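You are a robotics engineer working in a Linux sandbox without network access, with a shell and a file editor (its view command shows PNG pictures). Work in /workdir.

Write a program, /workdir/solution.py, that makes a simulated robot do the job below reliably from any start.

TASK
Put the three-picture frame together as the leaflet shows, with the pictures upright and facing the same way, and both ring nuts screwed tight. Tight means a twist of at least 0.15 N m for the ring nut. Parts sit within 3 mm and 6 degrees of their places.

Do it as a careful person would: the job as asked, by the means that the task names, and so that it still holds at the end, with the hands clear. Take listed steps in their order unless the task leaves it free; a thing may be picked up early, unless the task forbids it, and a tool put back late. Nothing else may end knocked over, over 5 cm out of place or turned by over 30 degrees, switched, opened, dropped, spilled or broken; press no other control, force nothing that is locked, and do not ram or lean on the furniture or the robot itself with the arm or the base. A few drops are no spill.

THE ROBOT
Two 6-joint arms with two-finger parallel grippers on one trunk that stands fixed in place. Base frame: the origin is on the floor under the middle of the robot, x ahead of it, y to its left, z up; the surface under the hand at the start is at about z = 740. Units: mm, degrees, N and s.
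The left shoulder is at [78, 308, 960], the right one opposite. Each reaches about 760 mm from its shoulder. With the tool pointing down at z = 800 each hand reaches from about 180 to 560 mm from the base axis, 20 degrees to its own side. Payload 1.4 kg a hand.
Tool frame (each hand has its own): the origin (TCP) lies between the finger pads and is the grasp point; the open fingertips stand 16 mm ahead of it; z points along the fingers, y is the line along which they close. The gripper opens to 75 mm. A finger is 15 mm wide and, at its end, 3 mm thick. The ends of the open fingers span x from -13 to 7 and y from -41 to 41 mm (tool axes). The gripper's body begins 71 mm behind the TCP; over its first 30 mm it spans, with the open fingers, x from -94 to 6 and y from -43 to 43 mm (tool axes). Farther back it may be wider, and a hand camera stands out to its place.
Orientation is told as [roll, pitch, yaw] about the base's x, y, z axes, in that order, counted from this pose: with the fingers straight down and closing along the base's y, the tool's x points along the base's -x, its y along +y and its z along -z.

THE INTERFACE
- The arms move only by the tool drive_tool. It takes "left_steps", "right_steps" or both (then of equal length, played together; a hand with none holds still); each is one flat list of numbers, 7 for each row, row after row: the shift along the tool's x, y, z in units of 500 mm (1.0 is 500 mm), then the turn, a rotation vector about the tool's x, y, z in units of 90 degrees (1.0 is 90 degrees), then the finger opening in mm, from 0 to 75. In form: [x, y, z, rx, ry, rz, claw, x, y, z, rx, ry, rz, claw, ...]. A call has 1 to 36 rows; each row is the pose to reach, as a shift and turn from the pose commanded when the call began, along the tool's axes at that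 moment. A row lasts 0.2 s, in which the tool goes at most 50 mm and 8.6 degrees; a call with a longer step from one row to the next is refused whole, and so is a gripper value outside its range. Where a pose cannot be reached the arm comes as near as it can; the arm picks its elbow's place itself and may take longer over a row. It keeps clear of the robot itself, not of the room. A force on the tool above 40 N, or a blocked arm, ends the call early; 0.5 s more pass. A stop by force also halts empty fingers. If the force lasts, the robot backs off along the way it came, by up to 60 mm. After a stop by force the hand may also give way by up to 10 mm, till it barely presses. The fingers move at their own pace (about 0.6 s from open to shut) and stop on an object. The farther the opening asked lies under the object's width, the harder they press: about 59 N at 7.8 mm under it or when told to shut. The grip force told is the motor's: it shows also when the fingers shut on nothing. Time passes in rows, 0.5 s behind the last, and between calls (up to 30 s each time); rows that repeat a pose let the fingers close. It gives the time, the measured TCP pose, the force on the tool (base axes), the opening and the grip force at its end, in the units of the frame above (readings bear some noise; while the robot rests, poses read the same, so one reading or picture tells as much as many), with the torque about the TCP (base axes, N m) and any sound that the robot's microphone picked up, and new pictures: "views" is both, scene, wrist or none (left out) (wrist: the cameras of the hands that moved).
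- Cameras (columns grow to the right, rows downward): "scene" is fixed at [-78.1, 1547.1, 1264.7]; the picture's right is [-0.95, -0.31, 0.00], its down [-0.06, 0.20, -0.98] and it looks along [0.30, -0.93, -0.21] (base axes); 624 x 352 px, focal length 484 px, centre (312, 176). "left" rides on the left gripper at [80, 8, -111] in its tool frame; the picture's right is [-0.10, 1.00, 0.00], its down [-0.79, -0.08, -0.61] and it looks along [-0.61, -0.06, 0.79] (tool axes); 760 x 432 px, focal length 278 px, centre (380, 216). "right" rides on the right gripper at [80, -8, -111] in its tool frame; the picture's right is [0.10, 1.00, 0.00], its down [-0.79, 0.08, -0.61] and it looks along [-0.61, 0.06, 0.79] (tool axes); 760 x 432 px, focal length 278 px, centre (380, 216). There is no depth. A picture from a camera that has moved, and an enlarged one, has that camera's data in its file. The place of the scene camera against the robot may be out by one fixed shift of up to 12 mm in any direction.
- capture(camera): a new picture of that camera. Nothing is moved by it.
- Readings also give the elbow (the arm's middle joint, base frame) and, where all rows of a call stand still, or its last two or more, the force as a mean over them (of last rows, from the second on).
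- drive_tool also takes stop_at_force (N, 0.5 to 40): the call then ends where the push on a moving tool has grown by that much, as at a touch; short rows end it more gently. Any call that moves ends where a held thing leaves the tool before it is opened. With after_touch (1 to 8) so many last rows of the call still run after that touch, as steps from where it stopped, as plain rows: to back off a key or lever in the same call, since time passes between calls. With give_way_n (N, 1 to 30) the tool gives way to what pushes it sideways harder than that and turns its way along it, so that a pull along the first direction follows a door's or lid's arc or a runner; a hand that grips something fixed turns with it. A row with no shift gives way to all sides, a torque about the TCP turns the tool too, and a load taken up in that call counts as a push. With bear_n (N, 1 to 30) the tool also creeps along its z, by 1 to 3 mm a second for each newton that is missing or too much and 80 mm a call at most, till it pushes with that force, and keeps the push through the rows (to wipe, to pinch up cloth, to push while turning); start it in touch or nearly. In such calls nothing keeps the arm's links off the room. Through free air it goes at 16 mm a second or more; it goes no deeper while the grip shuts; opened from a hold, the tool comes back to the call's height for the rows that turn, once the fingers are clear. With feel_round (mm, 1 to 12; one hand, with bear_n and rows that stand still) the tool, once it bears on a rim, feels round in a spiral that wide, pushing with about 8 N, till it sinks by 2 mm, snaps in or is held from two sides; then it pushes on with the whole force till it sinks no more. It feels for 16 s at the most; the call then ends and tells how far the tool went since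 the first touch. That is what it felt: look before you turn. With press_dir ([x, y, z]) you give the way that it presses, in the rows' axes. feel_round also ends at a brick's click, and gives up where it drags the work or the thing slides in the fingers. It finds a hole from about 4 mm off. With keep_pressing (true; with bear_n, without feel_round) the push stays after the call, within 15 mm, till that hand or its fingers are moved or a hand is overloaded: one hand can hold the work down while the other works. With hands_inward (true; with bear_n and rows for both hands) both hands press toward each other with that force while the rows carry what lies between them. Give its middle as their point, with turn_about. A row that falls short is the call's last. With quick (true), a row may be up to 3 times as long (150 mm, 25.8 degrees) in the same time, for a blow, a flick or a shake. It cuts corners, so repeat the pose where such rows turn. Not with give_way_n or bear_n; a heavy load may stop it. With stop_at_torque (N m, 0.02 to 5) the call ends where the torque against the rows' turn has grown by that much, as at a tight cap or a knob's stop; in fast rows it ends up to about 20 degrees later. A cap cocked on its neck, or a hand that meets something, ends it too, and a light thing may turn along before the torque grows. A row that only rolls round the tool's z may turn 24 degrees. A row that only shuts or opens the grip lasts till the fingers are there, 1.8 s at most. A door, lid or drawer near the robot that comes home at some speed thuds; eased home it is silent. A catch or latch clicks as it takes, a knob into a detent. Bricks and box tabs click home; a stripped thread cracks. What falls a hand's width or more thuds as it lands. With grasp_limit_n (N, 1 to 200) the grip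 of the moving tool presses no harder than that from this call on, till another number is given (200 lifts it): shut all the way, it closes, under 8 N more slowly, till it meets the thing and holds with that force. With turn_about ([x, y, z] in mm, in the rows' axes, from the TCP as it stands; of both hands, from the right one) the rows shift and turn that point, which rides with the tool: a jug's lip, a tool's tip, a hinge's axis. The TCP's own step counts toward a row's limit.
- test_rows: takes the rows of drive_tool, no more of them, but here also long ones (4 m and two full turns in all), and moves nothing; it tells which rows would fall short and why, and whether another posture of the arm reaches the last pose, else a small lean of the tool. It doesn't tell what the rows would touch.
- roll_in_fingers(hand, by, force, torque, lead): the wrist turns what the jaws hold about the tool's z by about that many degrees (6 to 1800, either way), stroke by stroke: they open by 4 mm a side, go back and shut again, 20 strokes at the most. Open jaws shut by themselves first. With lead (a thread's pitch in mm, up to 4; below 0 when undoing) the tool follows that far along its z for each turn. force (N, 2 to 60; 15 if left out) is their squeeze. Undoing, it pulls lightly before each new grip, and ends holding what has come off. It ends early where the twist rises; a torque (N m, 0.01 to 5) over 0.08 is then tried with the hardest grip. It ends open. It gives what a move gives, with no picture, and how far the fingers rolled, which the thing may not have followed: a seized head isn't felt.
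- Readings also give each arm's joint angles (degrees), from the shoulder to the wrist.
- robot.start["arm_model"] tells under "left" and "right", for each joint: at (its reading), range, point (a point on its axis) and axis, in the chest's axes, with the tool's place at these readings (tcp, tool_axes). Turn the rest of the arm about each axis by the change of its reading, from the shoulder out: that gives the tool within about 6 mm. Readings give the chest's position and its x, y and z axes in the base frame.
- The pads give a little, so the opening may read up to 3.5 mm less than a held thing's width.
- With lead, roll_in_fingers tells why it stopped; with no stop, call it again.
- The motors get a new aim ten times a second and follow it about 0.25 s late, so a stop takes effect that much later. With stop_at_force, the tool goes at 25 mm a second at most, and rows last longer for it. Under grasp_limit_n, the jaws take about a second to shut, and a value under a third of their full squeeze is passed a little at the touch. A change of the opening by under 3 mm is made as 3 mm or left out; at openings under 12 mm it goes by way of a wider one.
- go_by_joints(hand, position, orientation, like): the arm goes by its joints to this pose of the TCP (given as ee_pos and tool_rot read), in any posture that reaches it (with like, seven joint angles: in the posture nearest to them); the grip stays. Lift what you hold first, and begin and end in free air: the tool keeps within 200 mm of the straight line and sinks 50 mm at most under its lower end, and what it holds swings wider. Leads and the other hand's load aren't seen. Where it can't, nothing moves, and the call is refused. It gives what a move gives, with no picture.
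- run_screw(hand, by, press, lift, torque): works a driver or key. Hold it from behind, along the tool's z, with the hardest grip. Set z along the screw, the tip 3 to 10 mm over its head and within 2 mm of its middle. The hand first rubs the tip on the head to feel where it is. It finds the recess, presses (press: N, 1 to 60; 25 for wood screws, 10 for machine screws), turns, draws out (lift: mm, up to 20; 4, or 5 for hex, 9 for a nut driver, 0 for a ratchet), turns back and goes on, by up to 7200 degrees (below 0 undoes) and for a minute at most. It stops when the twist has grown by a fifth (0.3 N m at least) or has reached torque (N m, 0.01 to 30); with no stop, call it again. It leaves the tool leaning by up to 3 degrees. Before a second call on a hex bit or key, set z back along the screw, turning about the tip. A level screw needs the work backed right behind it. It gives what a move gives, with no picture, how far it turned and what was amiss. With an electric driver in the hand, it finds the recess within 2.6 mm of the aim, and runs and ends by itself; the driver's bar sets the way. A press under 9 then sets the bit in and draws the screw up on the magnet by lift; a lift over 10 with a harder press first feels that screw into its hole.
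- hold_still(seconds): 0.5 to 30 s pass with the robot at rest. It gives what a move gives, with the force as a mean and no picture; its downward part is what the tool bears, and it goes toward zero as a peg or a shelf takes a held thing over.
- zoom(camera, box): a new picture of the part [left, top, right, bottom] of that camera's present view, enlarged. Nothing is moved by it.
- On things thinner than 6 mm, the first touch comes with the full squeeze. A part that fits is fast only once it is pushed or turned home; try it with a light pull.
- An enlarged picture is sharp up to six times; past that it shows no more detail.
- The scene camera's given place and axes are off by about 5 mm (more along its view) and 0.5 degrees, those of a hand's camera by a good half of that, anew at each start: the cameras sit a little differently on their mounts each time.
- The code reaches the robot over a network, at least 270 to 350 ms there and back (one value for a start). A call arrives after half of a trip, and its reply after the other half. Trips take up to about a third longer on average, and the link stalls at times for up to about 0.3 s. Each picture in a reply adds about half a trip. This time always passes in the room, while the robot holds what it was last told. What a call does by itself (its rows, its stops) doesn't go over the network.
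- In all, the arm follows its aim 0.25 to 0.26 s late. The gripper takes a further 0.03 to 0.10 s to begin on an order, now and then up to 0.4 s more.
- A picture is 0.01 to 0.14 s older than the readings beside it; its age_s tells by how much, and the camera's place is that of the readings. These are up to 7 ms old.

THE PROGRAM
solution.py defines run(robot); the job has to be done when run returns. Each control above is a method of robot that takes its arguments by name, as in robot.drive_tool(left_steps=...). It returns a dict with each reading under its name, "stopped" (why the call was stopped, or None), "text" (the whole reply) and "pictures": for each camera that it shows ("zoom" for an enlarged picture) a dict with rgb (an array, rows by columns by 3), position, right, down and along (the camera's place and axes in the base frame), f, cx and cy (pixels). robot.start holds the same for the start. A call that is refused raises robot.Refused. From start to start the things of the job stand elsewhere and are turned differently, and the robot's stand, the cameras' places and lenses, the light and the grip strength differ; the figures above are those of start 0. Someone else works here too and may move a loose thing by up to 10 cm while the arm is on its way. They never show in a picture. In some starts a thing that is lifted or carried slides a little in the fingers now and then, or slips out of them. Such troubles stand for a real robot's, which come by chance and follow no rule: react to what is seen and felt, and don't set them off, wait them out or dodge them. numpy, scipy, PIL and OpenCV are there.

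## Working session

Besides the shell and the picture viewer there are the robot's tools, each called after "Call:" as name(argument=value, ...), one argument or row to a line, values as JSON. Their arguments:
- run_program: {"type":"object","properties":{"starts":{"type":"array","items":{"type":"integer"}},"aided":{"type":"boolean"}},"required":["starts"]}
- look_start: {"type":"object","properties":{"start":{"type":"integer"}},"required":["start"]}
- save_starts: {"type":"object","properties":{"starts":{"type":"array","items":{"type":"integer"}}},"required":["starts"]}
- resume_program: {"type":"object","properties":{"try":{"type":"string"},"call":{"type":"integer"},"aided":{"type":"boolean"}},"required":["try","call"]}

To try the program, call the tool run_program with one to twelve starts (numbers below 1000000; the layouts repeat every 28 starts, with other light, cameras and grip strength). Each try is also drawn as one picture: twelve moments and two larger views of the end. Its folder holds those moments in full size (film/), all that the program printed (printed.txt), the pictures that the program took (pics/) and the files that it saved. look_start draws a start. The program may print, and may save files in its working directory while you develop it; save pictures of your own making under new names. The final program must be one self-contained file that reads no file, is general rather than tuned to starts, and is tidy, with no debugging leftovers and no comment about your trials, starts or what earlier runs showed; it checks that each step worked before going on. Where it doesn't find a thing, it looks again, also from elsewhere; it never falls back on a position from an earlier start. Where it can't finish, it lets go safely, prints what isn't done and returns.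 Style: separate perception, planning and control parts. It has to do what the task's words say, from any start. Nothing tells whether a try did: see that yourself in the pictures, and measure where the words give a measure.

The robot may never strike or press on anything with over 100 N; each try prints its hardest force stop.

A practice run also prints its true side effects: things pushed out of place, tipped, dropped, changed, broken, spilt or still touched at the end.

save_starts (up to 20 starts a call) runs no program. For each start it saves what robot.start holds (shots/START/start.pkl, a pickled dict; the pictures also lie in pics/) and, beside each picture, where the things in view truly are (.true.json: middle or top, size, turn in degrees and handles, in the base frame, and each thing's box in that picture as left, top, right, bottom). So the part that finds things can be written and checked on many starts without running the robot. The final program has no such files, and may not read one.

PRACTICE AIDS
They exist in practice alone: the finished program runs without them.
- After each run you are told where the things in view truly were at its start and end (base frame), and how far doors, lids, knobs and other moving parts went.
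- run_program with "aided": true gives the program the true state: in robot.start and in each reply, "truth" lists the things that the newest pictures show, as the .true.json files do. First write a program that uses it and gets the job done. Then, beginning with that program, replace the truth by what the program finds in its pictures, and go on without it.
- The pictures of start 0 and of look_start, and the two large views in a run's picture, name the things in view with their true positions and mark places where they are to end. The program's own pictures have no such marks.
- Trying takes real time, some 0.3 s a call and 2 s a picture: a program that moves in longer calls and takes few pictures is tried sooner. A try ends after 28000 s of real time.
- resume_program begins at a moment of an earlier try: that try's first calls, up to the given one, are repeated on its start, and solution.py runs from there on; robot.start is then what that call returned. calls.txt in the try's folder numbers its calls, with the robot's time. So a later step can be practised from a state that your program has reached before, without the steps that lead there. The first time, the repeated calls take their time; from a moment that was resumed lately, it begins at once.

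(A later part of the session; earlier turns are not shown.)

Call:
run_program(
  starts=[1,3,5,8,9,10,12,14],
  aided=true,
)

```text
start 1: the program ran to its end; ended at 2353 s after 1132 calls; force stops 0; side effects: none; picture: runs/035_start1/film.png
truly, at the start (base frame, mm): grooved post middle [360.0, 314.0, 788.0], turned -94.0 degrees; grooved post middle [355.0, 224.0, 788.0], turned -94.0 degrees; grooved post middle [430.0, 310.0, 788.0], turned -94.0 degrees; grooved post middle [424.0, 220.0, 788.0], turned -94.0 degrees; small flower picture middle [445.0, -454.0, 780.0], turned -85.0 degrees; small elephant picture middle [346.0, -462.0, 780.0], turned -85.0 degrees; small fish picture middle [545.0, -445.0, 780.0], turned -85.0 degrees; head rail middle [437.0, -356.0, 753.0], turned 5.0 degrees; ring nut middle [551.0, 104.0, 746.0], turned 113.0 degrees; ring nut middle [606.0, 214.0, 753.0], turned 155.0 degrees; foot rail middle [465.0, -80.0, 815.0], turned -90.0 degrees; frame holder middle [465.0, -80.0, 753.0], turned -90.0 degrees; frame post tray middle [457.0, 258.0, 748.0], turned -94.0 degrees; small picture tray middle [442.0, -418.0, 749.0], turned -85.0 degrees
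truly, at the end (base frame, mm): grooved post middle [465.0, 41.0, 810.0], turned -90.0 degrees; grooved post middle [465.0, -121.0, 810.0], turned 90.0 degrees; grooved post middle [465.0, -40.0, 810.0], turned -90.0 degrees; grooved post middle [465.0, -202.0, 810.0], turned 90.0 degrees; small flower picture middle [465.0, 1.0, 812.0], turned -90.0 degrees; small elephant picture middle [465.0, -80.0, 812.0], turned -90.0 degrees; small fish picture middle [465.0, -161.0, 812.0], turned -90.0 degrees; head rail middle [465.0, -80.0, 856.0], turned 90.0 degrees; ring nut middle [465.0, -221.0, 883.0], turned 77.0 degrees; ring nut middle [396.0, -78.0, 746.0], turned -25.0 degrees; small picture tray middle [442.0, -418.0, 749.0], turned -85.0 degrees; frame post tray middle [466.0, 256.0, 748.0], turned -93.0 degrees
Trouble: the ring nut is not in the fingers.
Trouble: the ring nut has not stayed on the rod.
Trouble: no ring nut is to be seen.
Trouble: no ring nut is to be seen.
Trouble: no ring nut is to be seen.
Not done: putting on the left ring nut; tightening the left ring nut; tightening the right ring nut.

start 3: the program ran to its end; ended at 967 s after 597 calls; force stops 0; side effects: tf head is still touched; picture: runs/035_start3/film.png
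truly, at the start (base frame, mm): grooved post middle [286.0, 301.0, 788.0], turned -75.0 degrees; grooved post middle [310.0, 214.0, 788.0], turned -75.0 degrees; grooved post middle [354.0, 319.0, 788.0], turned -75.0 degrees; grooved post middle [377.0, 232.0, 788.0], turned -75.0 degrees; small flower picture middle [378.0, -449.0, 780.0], turned -92.0 degrees; small elephant picture middle [278.0, -445.0, 780.0], turned -92.0 degrees; small fish picture middle [478.0, -452.0, 780.0], turned -92.0 degrees; head rail middle [381.0, -351.0, 753.0], turned -2.0 degrees; ring nut middle [554.0, 254.0, 754.0], turned 110.0 degrees; ring nut middle [528.0, 298.0, 751.0], turned -66.0 degrees; small picture tray middle [379.0, -413.0, 749.0], turned -92.0 degrees; frame post tray middle [396.0, 278.0, 748.0], turned -75.0 degrees
truly, at the end (base frame, mm): grooved post middle [415.0, 42.0, 810.0], turned -89.0 degrees; grooved post middle [415.0, -120.0, 810.0], turned 90.0 degrees; grooved post middle [415.0, -39.0, 810.0], turned -90.0 degrees; grooved post middle [415.0, -201.0, 810.0], turned 90.0 degrees; small flower picture middle [415.0, 2.0, 812.0], turned -90.0 degrees; small elephant picture middle [415.0, -79.0, 812.0], turned -90.0 degrees; small fish picture middle [415.0, -160.0, 812.0], turned -90.0 degrees; head rail middle [410.0, -92.0, 899.0], turned 89.0 degrees; ring nut middle [554.0, 254.0, 754.0], turned 110.0 degrees; ring nut middle [527.0, 298.0, 751.0], turned -66.0 degrees; foot rail middle [415.0, -79.0, 815.0], turned -90.0 degrees; frame holder middle [415.0, -80.0, 753.0], turned -90.0 degrees; frame post tray middle [396.0, 278.0, 748.0], turned -75.0 degrees; picture frame leaflet middle [732.0, -77.0, 873.0], turned -98.0 degrees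; small picture tray middle [379.0, -412.0, 749.0], turned -92.0 degrees
Trouble: no way was found to take the picture.
Trouble: the head rail does not go onto the rods.
Trouble: go_by_joints was refused: it found no way there; nothing moved.
Trouble: the right arm has no clear way.
Trouble: the right arm has no clear way.
Trouble: the right arm has no clear way.
Trouble: the right arm has no clear way.
Trouble: the right arm has no clear way.
Not done: the head rail; putting on the right ring nut; running down the right ring nut; putting on the left ring nut; tightening the left ring nut; tightening the right ring nut.

start 5: the program ran to its end; ended at 1968 s after 1093 calls; force stops 0; side effects: none; picture: runs/035_start5/film.png
truly, at the start (base frame, mm): grooved post middle [346.0, 339.0, 788.0], turned -96.0 degrees; grooved post middle [336.0, 250.0, 788.0], turned -96.0 degrees; grooved post middle [415.0, 332.0, 788.0], turned -96.0 degrees; grooved post middle [405.0, 242.0, 788.0], turned -96.0 degrees; small flower picture middle [446.0, -385.0, 780.0], turned -92.0 degrees; small elephant picture middle [346.0, -382.0, 780.0], turned -92.0 degrees; small fish picture middle [546.0, -388.0, 780.0], turned -92.0 degrees; head rail middle [449.0, -287.0, 753.0], turned -2.0 degrees; ring nut middle [540.0, 260.0, 751.0], turned -100.0 degrees; ring nut middle [590.0, 292.0, 754.0], turned 64.0 degrees; small picture tray middle [448.0, -349.0, 749.0], turned -92.0 degrees; frame post tray middle [439.0, 279.0, 748.0], turned -96.0 degrees
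truly, at the end (base frame, mm): grooved post middle [465.0, 92.0, 810.0], turned 90.0 degrees; grooved post middle [465.0, -70.0, 810.0], turned 90.0 degrees; grooved post middle [465.0, 11.0, 810.0], turned -90.0 degrees; grooved post middle [465.0, -151.0, 810.0], turned 90.0 degrees; small flower picture middle [465.0, 51.0, 812.0], turned -90.0 degrees; small elephant picture middle [465.0, -30.0, 812.0], turned -90.0 degrees; small fish picture middle [464.0, -111.0, 812.0], turned -90.0 degrees; head rail middle [465.0, -30.0, 856.0], turned 90.0 degrees; ring nut middle [464.0, -171.0, 882.0], turned -31.0 degrees; ring nut middle [466.0, 111.0, 882.0], turned 19.0 degrees; small picture tray middle [448.0, -349.0, 749.0], turned -92.0 degrees; frame post tray middle [439.0, 279.0, 748.0], turned -96.0 degrees
Trouble: the ring nut does not go onto the rod.
Trouble: the ring nut does not go onto the rod.
The frame is put together.

start 8: the program ran to its end; ended at 2163 s after 1184 calls; force stops 0; side effects: none; picture: runs/035_start8/film.png
truly, at the start (base frame, mm): grooved post middle [324.0, 297.0, 788.0], turned -92.0 degrees; grooved post middle [320.0, 207.0, 788.0], turned -92.0 degrees; grooved post middle [394.0, 294.0, 788.0], turned -92.0 degrees; grooved post middle [390.0, 204.0, 788.0], turned -92.0 degrees; small flower picture middle [420.0, -431.0, 780.0], turned -92.0 degrees; small elephant picture middle [320.0, -427.0, 780.0], turned -92.0 degrees; small fish picture middle [520.0, -435.0, 780.0], turned -92.0 degrees; head rail middle [424.0, -333.0, 753.0], turned -2.0 degrees; ring nut middle [518.0, 157.0, 751.0], turned -115.0 degrees; ring nut middle [651.0, 279.0, 746.0], turned 24.0 degrees;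 foot rail middle [465.0, -80.0, 815.0], turned -90.0 degrees; frame holder middle [465.0, -80.0, 753.0], turned -90.0 degrees; frame post tray middle [422.0, 243.0, 748.0], turned -92.0 degrees; small picture tray middle [422.0, -395.0, 749.0], turned -92.0 degrees; picture frame leaflet middle [728.0, -89.0, 873.0], turned -84.0 degrees
truly, at the end (base frame, mm): grooved post middle [465.0, 42.0, 810.0], turned -90.0 degrees; grooved post middle [465.0, -120.0, 810.0], turned 90.0 degrees; grooved post middle [466.0, -39.0, 810.0], turned -90.0 degrees; grooved post middle [465.0, -201.0, 810.0], turned -90.0 degrees; small flower picture middle [466.0, 1.0, 812.0], turned -90.0 degrees; small elephant picture middle [466.0, -79.0, 812.0], turned -90.0 degrees; small fish picture middle [465.0, -160.0, 812.0], turned -90.0 degrees; head rail middle [465.0, -80.0, 856.0], turned 90.0 degrees; ring nut middle [465.0, -221.0, 882.0], turned -22.0 degrees; ring nut middle [465.0, 61.0, 882.0], turned 37.0 degrees; small picture tray middle [422.0, -395.0, 749.0], turned -92.0 degrees; frame post tray middle [422.0, 243.0, 748.0], turned -92.0 degrees
Trouble: the left arm was stopped: stopped in row 8 (left hand): the held thing left the tool; the commanded pose is now the measured one.
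Trouble: the left arm was stopped: stopped in row 6 (left hand): the held thing left the tool; the commanded pose is now the measured one.
Trouble: the ring nut does not go onto the rod.
Trouble: the ring nut does not go onto the rod.
The frame is put together.

start 9: the program ran to its end; ended at 1769 s after 927 calls; force stops 0; side effects: none; picture: runs/035_start9/film.png
truly, at the start (base frame, mm): grooved post middle [322.0, 388.0, 788.0], turned -93.0 degrees; grooved post middle [317.0, 298.0, 788.0], turned -93.0 degrees; grooved post middle [392.0, 384.0, 788.0], turned -93.0 degrees; grooved post middle [387.0, 294.0, 788.0], turned -93.0 degrees; small flower picture middle [388.0, -388.0, 780.0], turned -86.0 degrees; small elephant picture middle [288.0, -396.0, 780.0], turned -86.0 degrees; small fish picture middle [487.0, -380.0, 780.0], turned -86.0 degrees; head rail middle [380.0, -290.0, 753.0], turned 4.0 degrees; ring nut middle [551.0, 329.0, 751.0], turned 168.0 degrees; ring nut middle [576.0, 135.0, 746.0], turned 167.0 degrees; small picture tray middle [385.0, -352.0, 749.0], turned -86.0 degrees; foot rail middle [415.0, -30.0, 815.0], turned -90.0 degrees; frame holder middle [415.0, -30.0, 753.0], turned -90.0 degrees; frame post tray middle [419.0, 332.0, 748.0], turned -93.0 degrees
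truly, at the end (base frame, mm): grooved post middle [415.0, 92.0, 810.0], turned 90.0 degrees; grooved post middle [415.0, 11.0, 810.0], turned 90.0 degrees; grooved post middle [415.0, -151.0, 810.0], turned 90.0 degrees; grooved post middle [415.0, -70.0, 810.0], turned 90.0 degrees; small flower picture middle [416.0, 51.0, 812.0], turned -90.0 degrees; small elephant picture middle [416.0, -30.0, 812.0], turned -90.0 degrees; small fish picture middle [415.0, -110.0, 812.0], turned -90.0 degrees; head rail middle [415.0, -29.0, 856.0], turned 90.0 degrees; ring nut middle [415.0, -170.0, 882.0], turned -78.0 degrees; ring nut middle [415.0, 112.0, 882.0], turned -62.0 degrees; small picture tray middle [385.0, -352.0, 749.0], turned -86.0 degrees; frame post tray middle [420.0, 332.0, 748.0], turned -93.0 degrees
The frame is put together.

start 10: the program ran to its end; ended at 1725 s after 959 calls; force stops 0; side effects: none; picture: runs/035_start10/film.png
truly, at the start (base frame, mm): grooved post middle [351.0, 401.0, 788.0], turned -89.0 degrees; grooved post middle [352.0, 311.0, 788.0], turned -89.0 degrees; grooved post middle [421.0, 402.0, 788.0], turned -89.0 degrees; grooved post middle [422.0, 312.0, 788.0], turned -89.0 degrees; small flower picture middle [438.0, -348.0, 780.0], turned -87.0 degrees; small elephant picture middle [338.0, -352.0, 780.0], turned -87.0 degrees; small fish picture middle [538.0, -343.0, 780.0], turned -87.0 degrees; head rail middle [434.0, -250.0, 753.0], turned 3.0 degrees; ring nut middle [562.0, 218.0, 746.0], turned -179.0 degrees; ring nut middle [539.0, 367.0, 751.0], turned -123.0 degrees; foot rail middle [465.0, 20.0, 815.0], turned -90.0 degrees; frame holder middle [465.0, 20.0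, 753.0], turned -90.0 degrees; frame post tray middle [452.0, 353.0, 748.0], turned -89.0 degrees; small picture tray middle [437.0, -312.0, 749.0], turned -87.0 degrees
truly, at the end (base frame, mm): grooved post middle [465.0, -101.0, 810.0], turned 90.0 degrees; grooved post middle [465.0, 142.0, 810.0], turned 90.0 degrees; grooved post middle [465.0, -20.0, 810.0], turned -90.0 degrees; grooved post middle [465.0, 61.0, 810.0], turned -90.0 degrees; small flower picture middle [465.0, 101.0, 812.0], turned -90.0 degrees; small elephant picture middle [465.0, 20.0, 812.0], turned -90.0 degrees; small fish picture middle [465.0, -61.0, 812.0], turned -90.0 degrees; head rail middle [465.0, 21.0, 856.0], turned 90.0 degrees; ring nut middle [465.0, 162.0, 882.0], turned 18.0 degrees; ring nut middle [465.0, -120.0, 882.0], turned -10.0 degrees; frame post tray middle [451.0, 353.0, 748.0], turned -89.0 degrees; small picture tray middle [437.0, -312.0, 749.0], turned -87.0 degrees
Trouble: the head rail cannot be brought over its place.
The frame is put together.

start 12: the program ran to its end; ended at 1614 s after 944 calls; force stops 0; side effects: none; picture: runs/035_start12/film.png
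truly, at the start (base frame, mm): grooved post middle [392.0, 292.0, 788.0], turned -93.0 degrees; grooved post middle [387.0, 202.0, 788.0], turned -93.0 degrees; grooved post middle [461.0, 289.0, 788.0], turned -93.0 degrees; grooved post middle [457.0, 199.0, 788.0], turned -93.0 degrees; small flower picture middle [493.0, -476.0, 780.0], turned -90.0 degrees; small elephant picture middle [393.0, -476.0, 780.0], turned -90.0 degrees; small fish picture middle [593.0, -476.0, 780.0], turned -90.0 degrees; head rail middle [493.0, -378.0, 753.0], turned 0.0 degrees; ring nut middle [622.0, 204.0, 751.0], turned 82.0 degrees; ring nut middle [637.0, 62.0, 746.0], turned 117.0 degrees; small picture tray middle [493.0, -440.0, 749.0], turned -90.0 degrees; frame post tray middle [489.0, 237.0, 748.0], turned -93.0 degrees
truly, at the end (base frame, mm): grooved post middle [515.0, -8.0, 810.0], turned -90.0 degrees; grooved post middle [515.0, -170.0, 810.0], turned -90.0 degrees; grooved post middle [515.0, -89.0, 810.0], turned -90.0 degrees; grooved post middle [515.0, -251.0, 810.0], turned -90.0 degrees; small flower picture middle [515.0, -49.0, 812.0], turned -90.0 degrees; small elephant picture middle [515.0, -130.0, 812.0], turned -90.0 degrees; small fish picture middle [515.0, -211.0, 812.0], turned -90.0 degrees; head rail middle [515.0, -129.0, 856.0], turned 90.0 degrees; ring nut middle [412.0, -147.0, 746.0], turned 0.0 degrees; ring nut middle [637.0, 62.0, 746.0], turned 117.0 degrees; small picture tray middle [493.0, -440.0, 749.0], turned -90.0 degrees; frame post tray middle [489.0, 237.0, 748.0], turned -93.0 degrees
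Trouble: the fingers do not get around the picture.
Trouble: the fingers do not get around the ring nut.
Trouble: the fingers do not get around the ring nut.
Trouble: no way was found to take the ring nut.
Trouble: no way was found to take the ring nut.
Trouble: no way was found to take the ring nut.
Not done: putting on the right ring nut; running down the right ring nut; putting on the left ring nut; tightening the left ring nut; tightening the right ring nut.

start 14: the program ran to its end; ended at 2317 s after 1200 calls; force stops 0; side effects: none; picture: runs/035_start14/film.png
truly, at the start (base frame, mm): grooved post middle [346.0, 418.0, 788.0], turned -94.0 degrees; grooved post middle [339.0, 329.0, 788.0], turned -94.0 degrees; grooved post middle [416.0, 413.0, 788.0], turned -94.0 degrees; grooved post middle [409.0, 324.0, 788.0], turned -94.0 degrees; small flower picture middle [448.0, -342.0, 780.0], turned -86.0 degrees; small elephant picture middle [348.0, -350.0, 780.0], turned -86.0 degrees; small fish picture middle [548.0, -334.0, 780.0], turned -86.0 degrees; head rail middle [440.0, -244.0, 753.0], turned 4.0 degrees; ring nut middle [514.0, 356.0, 751.0], turned 161.0 degrees; ring nut middle [633.0, 201.0, 746.0], turned 7.0 degrees; foot rail middle [465.0, 20.0, 815.0], turned -90.0 degrees; frame holder middle [465.0, 20.0, 753.0], turned -90.0 degrees; frame post tray middle [442.0, 361.0, 748.0], turned -94.0 degrees; small picture tray middle [445.0, -306.0, 749.0], turned -86.0 degrees
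truly, at the end (base frame, mm): grooved post middle [465.0, 60.0, 810.0], turned -90.0 degrees; grooved post middle [465.0, 141.0, 810.0], turned 90.0 degrees; grooved post middle [465.0, -21.0, 810.0], turned -90.0 degrees; grooved post middle [465.0, -102.0, 810.0], turned 89.0 degrees; small flower picture middle [465.0, 101.0, 812.0], turned -91.0 degrees; small elephant picture middle [465.0, 20.0, 812.0], turned -90.0 degrees; small fish picture middle [465.0, -62.0, 812.0], turned -90.0 degrees; head rail middle [465.0, 19.0, 856.0], turned 90.0 degrees; ring nut middle [465.0, -121.0, 882.0], turned 100.0 degrees; ring nut middle [466.0, 161.0, 882.0], turned 31.0 degrees; frame post tray middle [442.0, 361.0, 748.0], turned -94.0 degrees; small picture tray middle [445.0, -306.0, 749.0], turned -86.0 degrees
Trouble: the head rail cannot be brought over its place.
Trouble: the head rail does not go onto the rods.
Trouble: the head rail cannot be brought over its place.
Trouble: the right arm cannot reach.
Trouble: the right arm cannot reach.
The frame is put together.
```

```bash
cd /workdir; for s in 1 3 5 8 9 10 12 14; do echo "== $s: $(grep 'DONE\|TROUBLE\|CRASH' runs/035_start$s/notes.txt | awk '{ if ($1=="DONE") printf "%s ", $2; else printf "[T %s] ", $2}')"; done; W=170 ./nt 035_start3 | awk '/DONE.*picture 3/{f=1} f' | grep -v '   trim\|^D v' | head -120
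```

```text
== 1: c50 c94 c152 c202 c259 c295 c335 c372 c421 c468 c548 [T c562] [T c639] [T c821] [T c992] [T c1132] 
== 3: c80 c125 c171 c202 c246 [T c246] c338 c386 c420 [T c552] [T c588] [T c590] [T c593] [T c595] 
== 5: c55 c99 c147 c179 c209 c254 c295 c338 c426 c487 c566 [T c690] [T c785] c849 c990 c1092 
== 8: c66 c110 c156 c202 c248 c290 c335 c379 c428 [T c443] [T c479] c591 c670 [T c796] [T c868] c957 c1086 c1183 
== 9: c64 c108 c153 c185 c217 c279 c341 c375 c430 c542 c622 c681 c837 c926 
== 10: c50 c93 c139 c169 c200 c280 c341 c375 [T c433] c526 c581 c660 c711 c863 c958 
== 12: c56 c100 c148 c194 c238 [T c255] c331 c398 c447 c526 [T c555] [T c600] [T c714] [T c829] [T c943] 
== 14: c51 c80 c125 c155 c189 c235 c274 c314 [T c371] [T c466] [T c562] c666 c769 c848 [T c877] [T c879] c975 c1120 c1199 
DONE c420 t766 picture 3
move head rail 0.18 right lean 15 34.00 [411.41 -80.37 847.03] True
  near [0.13 -0.10 0.79 -0.02 -0.29 -0.53]
take head rail right miss [2.57 0.92 0.23 -0.15 0.45 0.19] width 33.70
  view [-0.02 0.58 -0.82] [133.08 -224.62 -83.64] q [32.18 31.80 78.05 64.53 80.64 -56.09]
  view [-0.02 0.58 -0.81] [134.60 -221.61 -84.94] q [32.10 31.80 78.06 64.45 80.61 -56.09]
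  level [0.36 -1.17 -0.07] [-0.03 -0.28 -0.09 0.21 0.02 -0.09]
  aim 0 seen [-2.84 -5.35 -4.49 -6.27] h 1.7 [1.63 -1.19 0.00]
  level [0.73 -0.62 0.09] [-0.03 -0.28 -0.44 0.44 -0.16 -0.13]
  aim 1      [-2.04 -2.10 -2.39 -2.56] h 0.4 [0.73 -0.62 0.09]
  aim 2      [-0.18 -0.76 -0.77 -1.23] h 9.0 [0.30 0.11 0.05]
  aim 3      [0.13 1.08 0.79 0.67] h 8.7 [0.20 0.31 0.28]
  aim 4 seen [0.29 -1.24 -1.16 -1.81] h 6.9 [0.60 0.32 -0.09]
  aim 5      [1.85 0.13 0.59 -0.38] h 9.3 [0.35 0.75 -0.08]
  aim 6      [-0.50 0.25 -1.31 -0.30] h 6.6 [0.57 0.40 0.03]
  aim 7 seen [0.24 0.67 -1.10 0.15] h 7.8 [0.46 0.54 -0.09]
  PECK c462 [-2.01 -0.61 -12.21] [-1.94 -0.50 -4.01]
  ends [-5.50 -1.01 93.75] [-1.77 -1.24 82.89]
  level [0.15 -0.01 0.21] [0.00 -0.26 -0.11 0.02 -0.22 -0.17]
  aim 0 seen [-2.27 -0.87 -1.49 -1.15] h 10.2 [-0.18 -0.07 0.26]
  aim 1 seen [-0.29 -0.39 0.71 -0.67] h 5.5 [0.16 -0.57 0.30]
  PECK c478 [-1.84 -1.30 -8.80] [-0.13 -1.25 -3.78]
  ends [-0.07 -2.02 92.77] [-2.31 -2.09 86.84]
  level [-0.13 -0.07 0.29] [0.00 -0.39 -0.42 0.32 -0.24 -0.12]
  aim 0 seen [-2.51 -0.65 -1.81 -0.82] h 7.2 [-0.21 -0.15 0.21]
  aim 1      [1.18 -0.01 1.55 -0.15] h 10.4 [-0.56 0.49 0.13]
  aim 2      [-1.41 0.48 -0.26 0.33] h 8.2 [-0.32 -0.04 0.29]
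  aim 3 seen [0.26 0.49 0.05 0.38] h 8.7 [-0.49 0.16 0.01]
  PECK c496 [-0.89 -0.51 -9.00] [-0.84 -0.48 -4.72]
  ends [-1.13 -0.48 93.02] [-1.37 -0.55 86.89]
  level [-0.18 0.34 0.21] [-0.02 -0.38 -0.13 -0.16 -0.18 -0.18]
  aim 0 seen [-1.73 -0.23 -1.65 -0.54] h 11.7 [-0.25 0.28 0.13]
  aim 1      [0.63 -0.60 -0.05 -0.88] h 7.4 [0.02 -0.17 -0.04]
  aim 2 seen [0.09 0.11 -0.22 -0.17] h 7.1 [0.04 -0.18 0.04]
  PECK c513 [-1.30 -0.82 -8.97] [-0.87 -0.77 -3.94]
  ends [-0.79 -0.70 92.96] [-0.77 -0.77 86.71]
  level [-0.06 0.40 -0.01] [0.04 -0.37 -0.37 0.20 -0.18 -0.17]
  aim 0 seen [-0.18 0.68 -1.70 0.37] h 9.5 [-0.08 0.41 -0.20]
  aim 1      [-1.10 0.20 -0.13 -0.09] h 9.5 [-0.09 0.49 0.30]
  aim 2 seen [-0.97 0.14 -0.53 -0.14] h 9.5 [-0.13 0.43 0.19]
  PECK c530 [-2.21 -0.81 -8.45] [-1.10 -0.77 -3.52]
  ends [-1.16 -0.74 93.15] [-2.00 -0.80 87.30]
  level [0.09 0.33 0.16] [0.03 -0.37 -0.10 -0.05 -0.10 -0.16]
  aim 0 seen [-1.67 -1.04 -1.38 -1.42] h 11.7 [0.00 0.30 0.20]
  aim 1      [-0.96 -0.42 0.06 -0.78] h 7.2 [0.19 -0.05 0.33]
  aim 2 seen [-0.04 0.10 -0.55 -0.25] h 8.8 [0.08 -0.12 0.02]
  PECK c547 [-1.36 -0.86 -10.32] [-1.25 -0.80 -4.37]
  ends [-1.02 -1.18 93.00] [-1.28 -1.29 85.18]
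TROUBLE c552 the head rail does not go onto the rods
ROUTE short 0.65
  view [-0.01 0.63 -0.78] [129.74 -219.11 -86.02] q [29.80 27.56 82.95 61.48 77.61 -58.85]
  view [-0.01 0.63 -0.78] [129.06 -220.52 -86.12] q [29.80 27.57 82.99 61.43 77.61 -58.88]
  level [1.14 -1.27 -0.07] [0.42 0.04 0.08 -1.04 -0.21 0.27]
  aim 0 seen [-10.18 -17.98 -1.56 -14.44] h -1.2 [-5.71 -1.18 1.14]
  level [2.76 -1.85 -0.01] [0.70 0.11 -0.14 -1.60 -0.77 0.56]
  aim 1      [-8.29 -14.89 -10.82 -16.42] h 3.1 [2.76 -1.85 -0.01]
  level [2.96 -1.49 -0.23] [0.70 0.11 -0.20 -2.16 -1.33 0.63]
  aim 2      [-7.07 -13.73 -10.83 -15.32] h 3.1 [2.96 -1.49 -0.23]
  level [2.79 -1.28 -0.15] [0.70 0.11 -0.23 -2.72 -1.89 0.70]
  aim 3      [-6.40 -13.08 -9.67 -14.62] h 3.8 [2.79 -1.28 -0.15]
  level [2.68 -1.20 -0.11] [0.70 0.11 -0.30 -3.28 -2.45 0.73]
  aim 4 seen [-6.71 -17.63 -4.63 -12.65] h -6.4 [-6.57 -0.03 -0.46]
TROUBLE c588 go_by_joints was refused: it found no way there; nothing moved
ROUTE short 12.70
TROUBLE c590 the right arm has no clear way
ROUTE short 12.62
TROUBLE c593 the right arm has no clear way
ROUTE short 12.61
TROUBLE c595 the right arm has no clear way
ROUTE short 12.60
ROUTE short 12.54
```

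View /workdir/runs/035_start3/film.png

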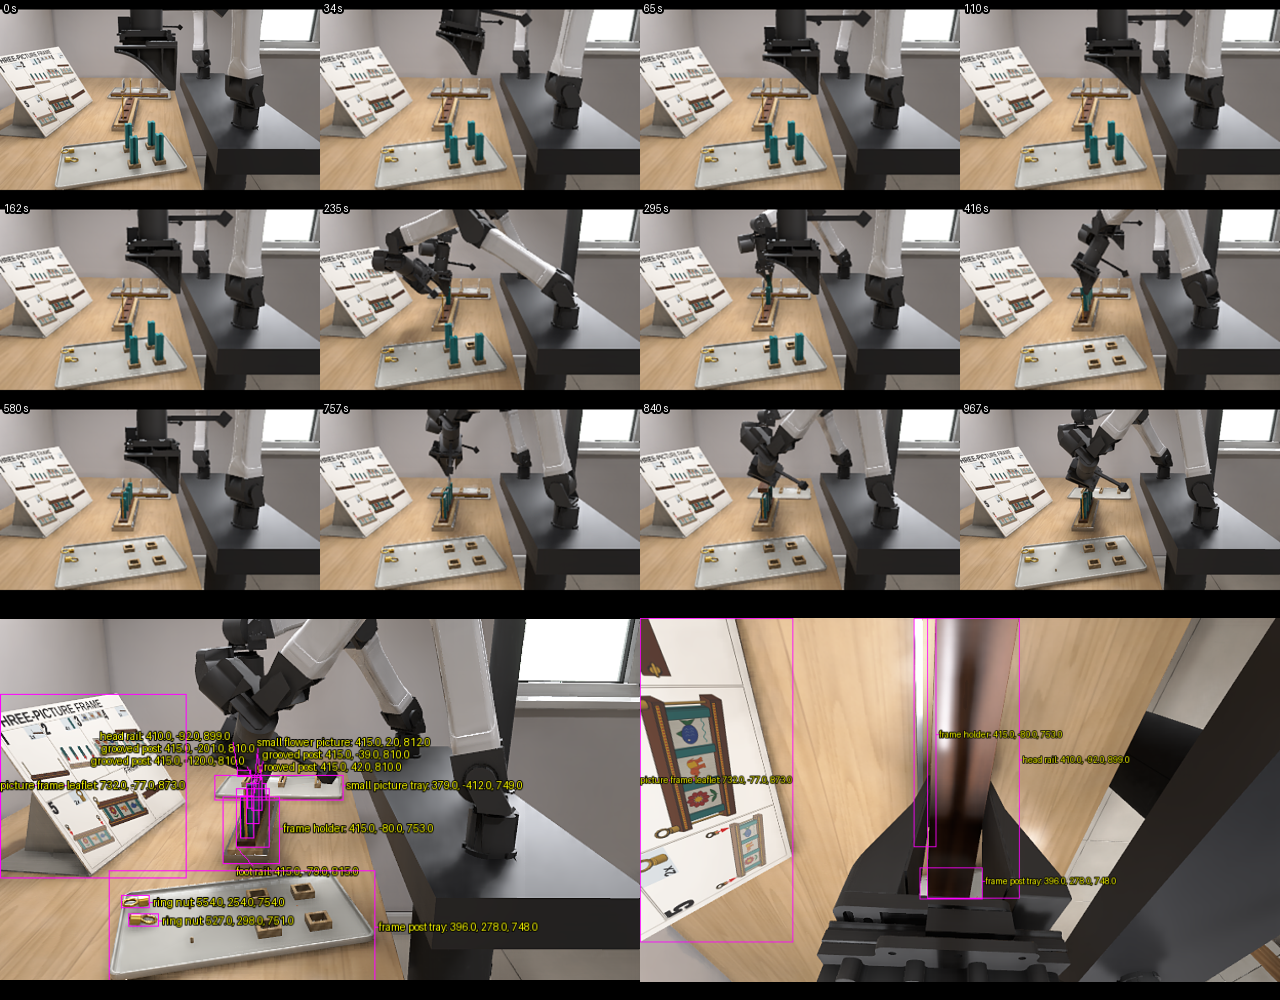

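```bash
cd /workdir; for s in 10 14; do W=170 ./nt 035_start$s | awk '/DONE.*picture 3/{f=1} /DONE.*head rail/{print; f=0} f' | grep -v '   trim\|^D v\|ORIENT' | head -150 | cut -c1-110; done
```

```text
DONE c375 t580 picture 3
move head rail 0.66 right lean 35 34.00 [472.90 15.34 847.05] True
  near [2.07 0.91 0.41 0.17 0.39 0.01]
take head rail right miss [-2.89 1.99 0.65 0.09 -0.67 0.13] width 33.40
  view [-0.02 0.75 -0.66] [152.45 -215.86 -57.46] q [31.21 44.09 61.21 55.62 58.81 -51.07]
  view [-0.06 0.74 -0.67] [79.45 -222.65 -137.62] q [31.23 44.04 61.47 52.50 60.82 -50.74]
  level [0.65 -0.57 -0.72] [0.06 -0.32 -0.11 0.01 -0.35 -0.02]
  aim 0 seen [12.87 -0.65 4.54 -0.79] h 4.8 [0.26 1.21 -1.61]
  aim 1      [13.94 -2.74 7.53 -3.17] h 8.7 [0.65 3.55 -1.12]
  level [0.22 1.16 -1.00] [0.21 -0.51 0.06 1.76 -2.09 -0.55]
  aim 2      [8.67 -0.88 3.24 -1.16] h 8.6 [0.22 1.16 -1.00]
  aim 3      [9.93 -3.39 5.49 -3.80] h 10.0 [0.44 2.28 -0.75]
  aim 4 seen [-17.33 0.98 -13.49 0.17] h 3.0 [1.75 -1.07 1.06]
  level [0.23 -3.42 1.45] [0.34 -0.35 -0.15 2.90 -2.34 -0.40]
  aim 5      [-23.52 -0.10 -16.81 -0.31] h 7.2 [0.23 -3.42 1.45]
  level [0.08 -2.82 1.40] [0.14 -0.35 -0.28 2.34 -1.78 -0.20]
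  aim 6      [-19.94 -0.35 -13.42 -0.51] h 8.3 [0.08 -2.82 1.40]
  level [0.00 -2.02 0.66] [0.14 -0.35 -0.24 1.78 -1.22 -0.09]
  aim 7      [-12.60 -1.62 -9.80 -1.88] h 10.5 [0.00 -2.02 0.66]
  aim 8      [-10.12 -2.79 -8.17 -3.09] h 4.2 [0.40 -3.65 0.48]
  level [0.59 -0.49 0.46] [0.11 -0.41 -0.21 0.33 -0.56 0.03]
  aim 9 seen [10.57 -0.67 6.59 -1.22] h 3.5 [1.04 2.20 -0.60]
  aim 10      [12.70 -2.91 6.03 -3.64] h 7.4 [1.60 3.78 -1.03]
  level [0.66 1.17 -1.08] [0.24 -0.48 0.03 1.95 -2.30 -0.59]
  aim 11      [7.62 -2.39 1.44 -2.85] h 9.0 [0.66 1.17 -1.08]
  aim 12      [8.31 -2.52 4.66 -2.99] h 8.1 [0.66 2.19 -0.57]
  aim 13      [7.41 -2.92 3.62 -3.42] h 9.4 [0.67 2.49 -0.58]
  aim 14 seen [-19.35 1.51 -15.78 0.49] h 1.5 [2.60 -1.21 1.10]
TROUBLE c433 the head rail cannot be brought over its place
  view [0.05 0.77 -0.64] [149.86 -211.89 -60.66] q [31.03 42.04 64.82 55.98 54.74 -51.78]
  view [0.03 0.77 -0.64] [114.99 -240.40 -47.49] q [30.85 41.97 64.93 54.94 54.15 -51.79]
  level [0.06 -4.00 1.89] [0.62 -0.48 -0.29 3.22 -2.77 -0.44]
  aim 0 seen [-22.74 -0.77 -14.08 -0.73] h 6.4 [-0.15 -3.17 1.80]
  level [-0.15 -2.92 1.26] [0.62 -0.48 -0.26 2.66 -2.21 -0.14]
  aim 1      [-19.22 -1.48 -13.41 -1.62] h 10.8 [-0.15 -2.92 1.26]
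  level [-0.01 -2.06 1.22] [0.62 -0.48 0.06 2.10 -1.65 0.08]
  aim 2      [-15.95 -1.68 -10.43 -1.92] h 13.2 [-0.01 -2.06 1.22]
  aim 3      [-17.74 -0.49 -13.81 -0.77] h 4.8 [0.41 -4.71 0.89]
  level [0.24 -0.96 0.20] [0.41 -0.34 -0.20 0.43 -0.46 0.02]
  aim 4 seen [-6.04 -0.80 -5.24 -1.15] h 7.0 [0.36 -0.97 0.28]
  aim 5      [-6.02 1.58 -4.43 1.21] h 4.5 [0.53 -1.31 0.44]
  aim 6      [-1.04 1.70 -0.15 1.42] h 8.8 [0.13 -0.63 0.27]
  aim 7      [-0.19 1.49 0.05 1.26] h 8.1 [0.06 -0.63 0.13]
  aim 8      [-1.70 -0.13 -1.70 -0.46] h 6.1 [0.36 -1.07 0.11]
  aim 9 seen [-0.51 1.59 0.54 1.36] h 8.0 [0.07 -0.56 0.29]
  aim 10      [-2.36 -0.80 -1.84 -1.14] h 4.3 [0.49 -1.20 0.22]
  aim 11      [1.21 1.32 1.81 1.11] h 9.7 [-0.05 -0.30 0.20]
  aim 12 seen [-1.66 -0.14 -1.09 -0.43] h 5.9 [0.31 -0.99 0.21]
  aim 13 seen [-0.11 -0.01 1.05 -0.18] h 7.8 [-0.06 -0.65 0.30]
  PECK c488 [-0.14 0.05 -1.38] [1.01 0.06 0.68]
  ends [0.90 0.29 95.87] [-0.60 0.28 96.47]
  level [0.07 0.09 0.26] [0.10 -0.36 -0.36 0.06 -0.36 0.08]
  aim 0 seen [-0.99 -0.21 -0.04 -0.45] h 6.6 [0.14 0.07 0.27]
  aim 1      [-1.59 -0.70 -1.80 -0.99] h 6.3 [0.25 -0.31 0.05]
  aim 2 seen [-0.17 0.26 -0.18 0.06] h 7.9 [0.01 0.07 0.07]
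  PECK c508 [-0.77 -0.33 -8.44] [-0.83 -0.30 -4.38]
  ends [-0.24 -0.14 91.78] [-0.55 -0.17 87.64]
  ends [0.57 0.37 71.13] [0.20 0.36 72.01]
  ends after [0.81 0.12 70.90] [0.38 0.12 71.08]
DONE c526 t798 the head rail
DONE c314 t558 picture 3
move head rail 0.60 right lean 35 34.00 [460.76 19.14 846.98] True
  near [-1.92 1.16 0.71 -0.06 -0.11 -0.09]
take head rail right miss [-0.34 1.43 0.94 -0.01 -0.03 0.03] width 33.50
  view [-0.02 0.77 -0.64] [185.49 -178.92 -87.35] q [31.44 43.52 62.52 54.91 59.31 -52.78]
  view [-0.05 0.77 -0.64] [79.75 -224.95 -135.89] q [31.18 43.46 62.63 52.92 61.90 -52.53]
  level [0.37 -0.00 -0.22] [-0.09 -0.22 -0.27 0.08 -0.25 -0.01]
  aim 0 seen [1.76 -1.38 -1.45 -1.94] h 1.6 [0.99 0.10 -0.48]
  aim 1      [1.73 -3.23 -1.65 -4.03] h 2.0 [1.55 0.43 -0.42]
  level [1.03 -0.36 -0.36] [-0.04 -0.34 -0.29 -0.89 -1.45 -0.10]
  aim 2      [-0.26 -3.82 -2.95 -4.43] h 3.5 [1.03 -0.36 -0.36]
  aim 3      [0.33 -1.68 -0.17 -2.25] h 3.0 [0.95 -0.04 0.08]
  aim 4 seen [-2.21 0.11 -0.68 -0.86] h 2.3 [2.16 0.33 0.65]
  level [-1.38 0.00 0.73] [0.08 -0.52 -0.26 -0.58 -0.93 0.09]
  aim 5      [-2.87 4.19 0.94 4.54] h 8.6 [-1.38 0.00 0.73]
  level [-0.65 0.18 0.43] [0.08 -0.52 -0.02 -0.41 -0.61 0.08]
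  aim 6      [-1.22 2.11 0.79 2.13] h 8.9 [-0.65 0.18 0.43]
  aim 7      [-2.52 1.16 -2.36 1.16] h 6.4 [-0.46 -0.57 0.05]
  aim 8      [-1.88 -0.33 -1.81 -0.34] h 7.3 [-0.46 -0.58 0.04]
  aim 9 seen [17.04 -2.60 7.66 -3.01] h 6.7 [0.82 2.22 -1.72]
  aim 10      [17.28 -4.67 7.92 -5.40] h 6.1 [1.72 4.20 -1.56]
  level [0.89 1.56 -1.47] [0.19 -0.52 -0.28 1.91 -2.20 -0.62]
  aim 11      [11.58 -5.61 3.34 -6.12] h 8.2 [0.89 1.56 -1.47]
  aim 12      [12.36 -6.34 5.31 -7.07] h 9.3 [1.41 3.04 -1.13]
  level [0.90 1.32 -0.69] [0.47 -0.50 -0.01 2.81 -3.95 -0.77]
  aim 13      [7.13 -3.91 2.72 -4.50] h 8.3 [0.90 1.32 -0.69]
  aim 14 seen [-19.14 4.37 -13.22 3.35] h 2.7 [2.63 -1.97 1.55]
TROUBLE c371 the head rail cannot be brought over its place
  view [0.04 0.80 -0.60] [182.28 -177.13 -84.72] q [30.85 41.96 66.44 54.51 51.10 -54.37]
  level [-0.85 -4.10 1.89] [0.11 -0.39 -0.48 2.41 -3.02 -0.38]
  aim 0 seen [-28.75 3.47 -20.41 3.58] h 8.7 [-0.56 -3.70 1.74]
  level [-0.90 -2.73 1.07] [0.08 -0.30 -0.27 1.85 -2.46 -0.08]
  aim 1      [-16.55 0.09 -11.48 0.18] h 11.1 [-0.90 -2.73 1.07]
  level [-0.52 -2.34 0.92] [0.08 -0.30 -0.53 1.29 -1.90 -0.09]
  aim 2      [-14.42 -0.65 -10.06 -0.62] h 7.8 [-0.52 -2.34 0.92]
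  aim 3      [-10.38 0.70 -7.73 1.12] h 8.4 [-1.54 -3.11 0.52]
  level [0.28 -0.36 0.16] [0.00 -0.19 -0.59 0.33 -0.74 -0.14]
  aim 4 seen [-1.41 1.28 0.31 1.11] h 1.4 [0.21 -0.42 0.40]
  aim 5      [-2.64 0.36 -0.51 0.16] h 6.8 [0.02 -0.45 0.50]
  aim 6      [1.20 0.44 2.62 0.33] h 8.9 [-0.36 0.19 0.34]
  aim 7 seen [0.53 0.56 1.50 0.49] h 7.9 [-0.40 -0.20 0.23]
  aim 8 seen [1.22 0.60 1.42 0.54] h 9.2 [-0.52 -0.23 0.08]
  aim 9 seen [1.13 0.47 1.12 0.47] h 6.7 [-0.50 -0.39 0.01]
  PECK c408 [0.92 0.53 -0.27] [0.82 0.53 -0.05]
  ends [1.78 0.58 96.43] [1.22 0.58 96.17]
  level [0.13 -0.63 0.08] [0.01 -0.33 -0.55 0.29 -0.33 -0.02]
  aim 0 seen [-2.02 -1.01 -1.54 -1.20] h 1.0 [0.27 -0.63 0.15]
  aim 1      [-1.13 -0.65 -0.56 -0.82] h 7.5 [-0.12 -0.00 0.18]
  aim 2      [0.20 0.40 1.12 0.28] h 10.0 [-0.44 0.47 0.24]
  aim 3 seen [-0.34 -0.42 -0.65 -0.63] h 8.1 [-0.10 -0.23 0.00]
  PECK c420 [0.16 0.18 -1.01] [0.18 0.18 0.55]
  ends [0.05 0.12 96.32] [0.12 0.12 96.29]
  level [-0.21 0.06 0.03] [0.02 -0.35 -0.23 -0.41 -0.22 0.05]
  aim 0 seen [0.89 0.50 0.88 0.35] h 6.7 [-0.13 0.04 0.05]
  PECK c427 [1.09 0.65 -0.51] [1.03 0.65 0.72]
  ends [1.17 0.59 96.28] [1.16 0.59 96.21]
  level [0.13 -0.72 -0.02] [0.02 -0.35 -0.23 -0.35 -0.26 0.05]
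  aim 0 seen [-0.56 -1.03 -0.93 -1.21] h 2.5 [0.18 -0.75 -0.02]
  aim 1 seen [0.58 -0.14 0.29 -0.30] h 6.7 [-0.12 -0.19 -0.01]
  PECK c437 [0.69 -0.15 -1.47] [0.53 -0.15 -0.04]
  ends [0.71 -0.08 96.03] [0.81 -0.08 96.06]
  level [-0.05 -0.76 -0.01] [0.03 -0.38 -0.53 -0.14 -0.31 0.05]
  aim 0 seen [-1.48 -1.58 -1.60 -1.67] h 3.5 [-0.03 -0.78 0.01]
  aim 1 seen [-0.44 0.26 -0.27 0.19] h 7.5 [-0.40 -0.15 0.07]
  PECK c447 [0.33 0.47 -0.40] [0.35 0.47 0.33]
  ends [0.16 0.52 96.27] [0.23 0.52 96.09]
  level [-0.26 -0.55 0.00] [0.01 -0.36 -0.59 0.03 -0.30 -0.01]
  aim 0 seen [-0.74 -0.12 -0.56 -0.13] h 4.6 [-0.30 -0.53 0.05]
  aim 1      [-1.20 -1.33 -1.40 -1.37] h 7.8 [-0.50 -0.27 -0.01]
  aim 2      [-0.17 1.15 0.58 1.14] h 10.3 [-0.74 0.18 0.18]
  aim 3      [0.67 1.64 1.47 1.67] h 9.0 [-0.74 0.19 0.18]
  aim 4 seen [0.73 -1.05 0.58 -1.08] h 7.5 [-0.49 -0.27 -0.01]
  aim 5 seen [-0.11 -0.14 -0.04 -0.19] h 8.4 [-0.49 -0.30 0.05]
  PECK c463 [1.04 0.24 -0.23] [1.31 0.24 -0.41]
  ends [1.22 0.18 96.17] [0.90 0.18 96.29]
TROUBLE c466 the head rail does not go onto the rods
put down 5 [0.68 0.80 -0.21]
move head rail 0.56 right lean 35 34.00 [459.87 18.57 846.97] True
  near [-1.18 1.43 -0.20 0.16 -0.08 0.16]
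take head rail right miss [-2.99 1.77 -0.25 0.12 -0.49 -0.19] width 33.50
  view [-0.03 0.75 -0.67] [182.97 -176.05 -84.01] q [31.51 43.34 61.17 55.81 58.72 -53.15]
  view [-0.08 0.75 -0.66] [79.37 -227.21 -137.94] q [30.65 43.33 61.20 52.14 62.67 -51.61]
  level [0.10 -0.18 0.19] [-0.09 -0.13 -0.32 0.07 -0.06 -0.05]
  aim 0 seen [-1.44 -2.22 -1.27 -2.67] h 3.2 [0.65 0.02 0.17]
  aim 1      [1.64 -1.95 -0.15 -2.46] h 1.0 [0.87 -0.00 -0.21]
  aim 2      [-1.01 -0.68 -1.08 -1.27] h 5.3 [0.87 0.45 0.17]
  aim 3      [0.57 0.35 0.51 -0.17] h 3.6 [0.79 0.38 0.15]
  aim 4 seen [-1.30 -2.13 -2.27 -3.29] h 2.2 [2.79 0.39 0.23]
  level [-0.84 -0.16 0.78] [-0.05 -0.56 -0.66 -0.27 -0.79 0.03]
  aim 5      [-3.15 2.55 1.05 2.89] h 2.3 [-0.84 -0.16 0.78]
  aim 6      [0.88 0.57 0.44 0.90] h 12.2 [-1.71 0.62 -0.13]
  level [-0.62 0.01 -0.17] [-0.04 -0.15 -0.76 0.17 -0.41 0.01]
  aim 7      [-0.57 -0.77 -1.65 -0.85] h 11.4 [-0.62 0.01 -0.17]
  aim 8 seen [3.59 -3.01 0.28 -3.51] h 5.1 [0.74 0.09 -0.51]
  aim 9 seen [0.21 -2.78 -2.37 -3.60] h 3.4 [1.56 0.22 -0.25]
  level [-1.32 0.41 0.58] [-0.00 -0.22 -0.13 -0.74 -0.87 -0.03]
  aim 10      [-0.66 4.93 2.22 5.13] h 11.9 [-1.32 0.41 0.58]
  level [-0.44 -0.13 0.30] [-0.00 -0.22 -0.21 -0.41 -0.58 -0.02]
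  aim 11      [-1.58 1.32 -0.13 1.34] h 5.9 [-0.44 -0.13 0.30]
  aim 12 seen [16.23 -3.44 7.08 -3.85] h 6.4 [0.78 2.23 -1.67]
  aim 13      [8.80 -1.97 3.58 -2.71] h 1.7 [1.46 2.91 -0.78]
  level [0.97 -1.56 -0.13] [0.06 -0.54 -0.42 0.29 -1.47 -0.26]
  aim 14 seen [-9.80 -2.94 -9.44 -3.41] h 3.8 [0.67 -2.09 0.21]
TROUBLE c562 the head rail cannot be brought over its place
  view [-0.02 0.77 -0.64] [180.71 -178.31 -84.62] q [30.73 42.14 64.25 52.40 54.41 -52.76]
  view [-0.03 0.77 -0.64] [105.42 -241.63 -50.08] q [30.68 42.14 64.23 52.28 54.64 -52.86]
  level [-0.46 -0.28 0.53] [0.06 -0.54 -0.29 -0.15 -0.68 -0.21]
  aim 0 seen [-4.99 -0.90 -2.57 -0.99] h 9.7 [-0.44 -0.42 0.54]
  aim 1      [-3.66 0.83 -1.81 0.82] h 10.1 [-0.67 -0.58 0.41]
  aim 2      [0.78 1.12 2.90 1.19] h 9.4 [-0.79 -0.16 0.44]
  aim 3      [0.77 0.80 2.49 0.90] h 7.8 [-0.77 -0.28 0.35]
  aim 4 seen [-0.11 -0.27 -2.20 -0.28] h 7.9 [-0.51 -1.10 -0.39]
  aim 5      [0.69 0.54 1.55 0.60] h 8.7 [-0.75 -0.24 0.18]
  aim 6      [-2.00 -1.27 -2.32 -1.35] h 6.7 [-0.29 -1.14 -0.03]
  aim 7 seen [-0.83 -0.24 -1.35 -0.24] h 6.6 [-0.45 -0.85 -0.09]
  aim 8 seen [-0.21 0.33 1.02 0.30] h 9.8 [-0.61 -0.32 0.28]
  PECK c607 [0.04 0.23 -0.68] [1.13 0.23 -0.34]
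  ends [1.10 0.26 95.79] [-0.26 0.25 96.33]
  level [0.22 -0.12 0.12] [-0.00 -0.28 -0.61 0.01 -0.40 0.10]
  aim 0 seen [-0.69 -0.89 -0.40 -1.14] h 2.4 [0.33 -0.11 0.14]
  aim 1      [0.73 0.97 0.40 0.74] h 8.6 [-0.02 0.24 0.01]
  aim 2      [1.28 0.96 0.72 0.72] h 9.1 [-0.05 0.30 -0.03]
  aim 3 seen [0.45 0.23 -0.10 0.03] h 4.8 [0.12 0.01 -0.05]
  PECK c628 [0.21 0.34 -1.08] [0.10 0.34 0.72]
  ends [-0.51 -0.32 95.70] [-0.50 -0.32 94.58]
  level [0.03 -0.33 0.02] [-0.01 -0.39 0.03 -0.39 -0.37 0.06]
  aim 0 seen [-1.44 -1.00 -1.86 -1.28] h 10.5 [-0.05 -0.34 0.01]
  aim 1      [-1.92 -1.28 -2.31 -1.56] h 5.7 [0.21 -0.73 0.01]
  aim 2 seen [0.30 -0.07 -0.36 -0.33] h 5.4 [0.21 -0.49 -0.05]
  PECK c648 [-0.97 -1.03 -11.45] [-1.21 -0.98 -6.09]
  ends [-0.96 -0.93 90.11] [-0.50 -0.99 84.23]
  ends [0.31 0.98 71.03] [-0.38 0.97 72.18]
  ends after [0.22 0.56 71.04] [-0.69 0.55 71.86]
DONE c666 t1148 the head rail
```

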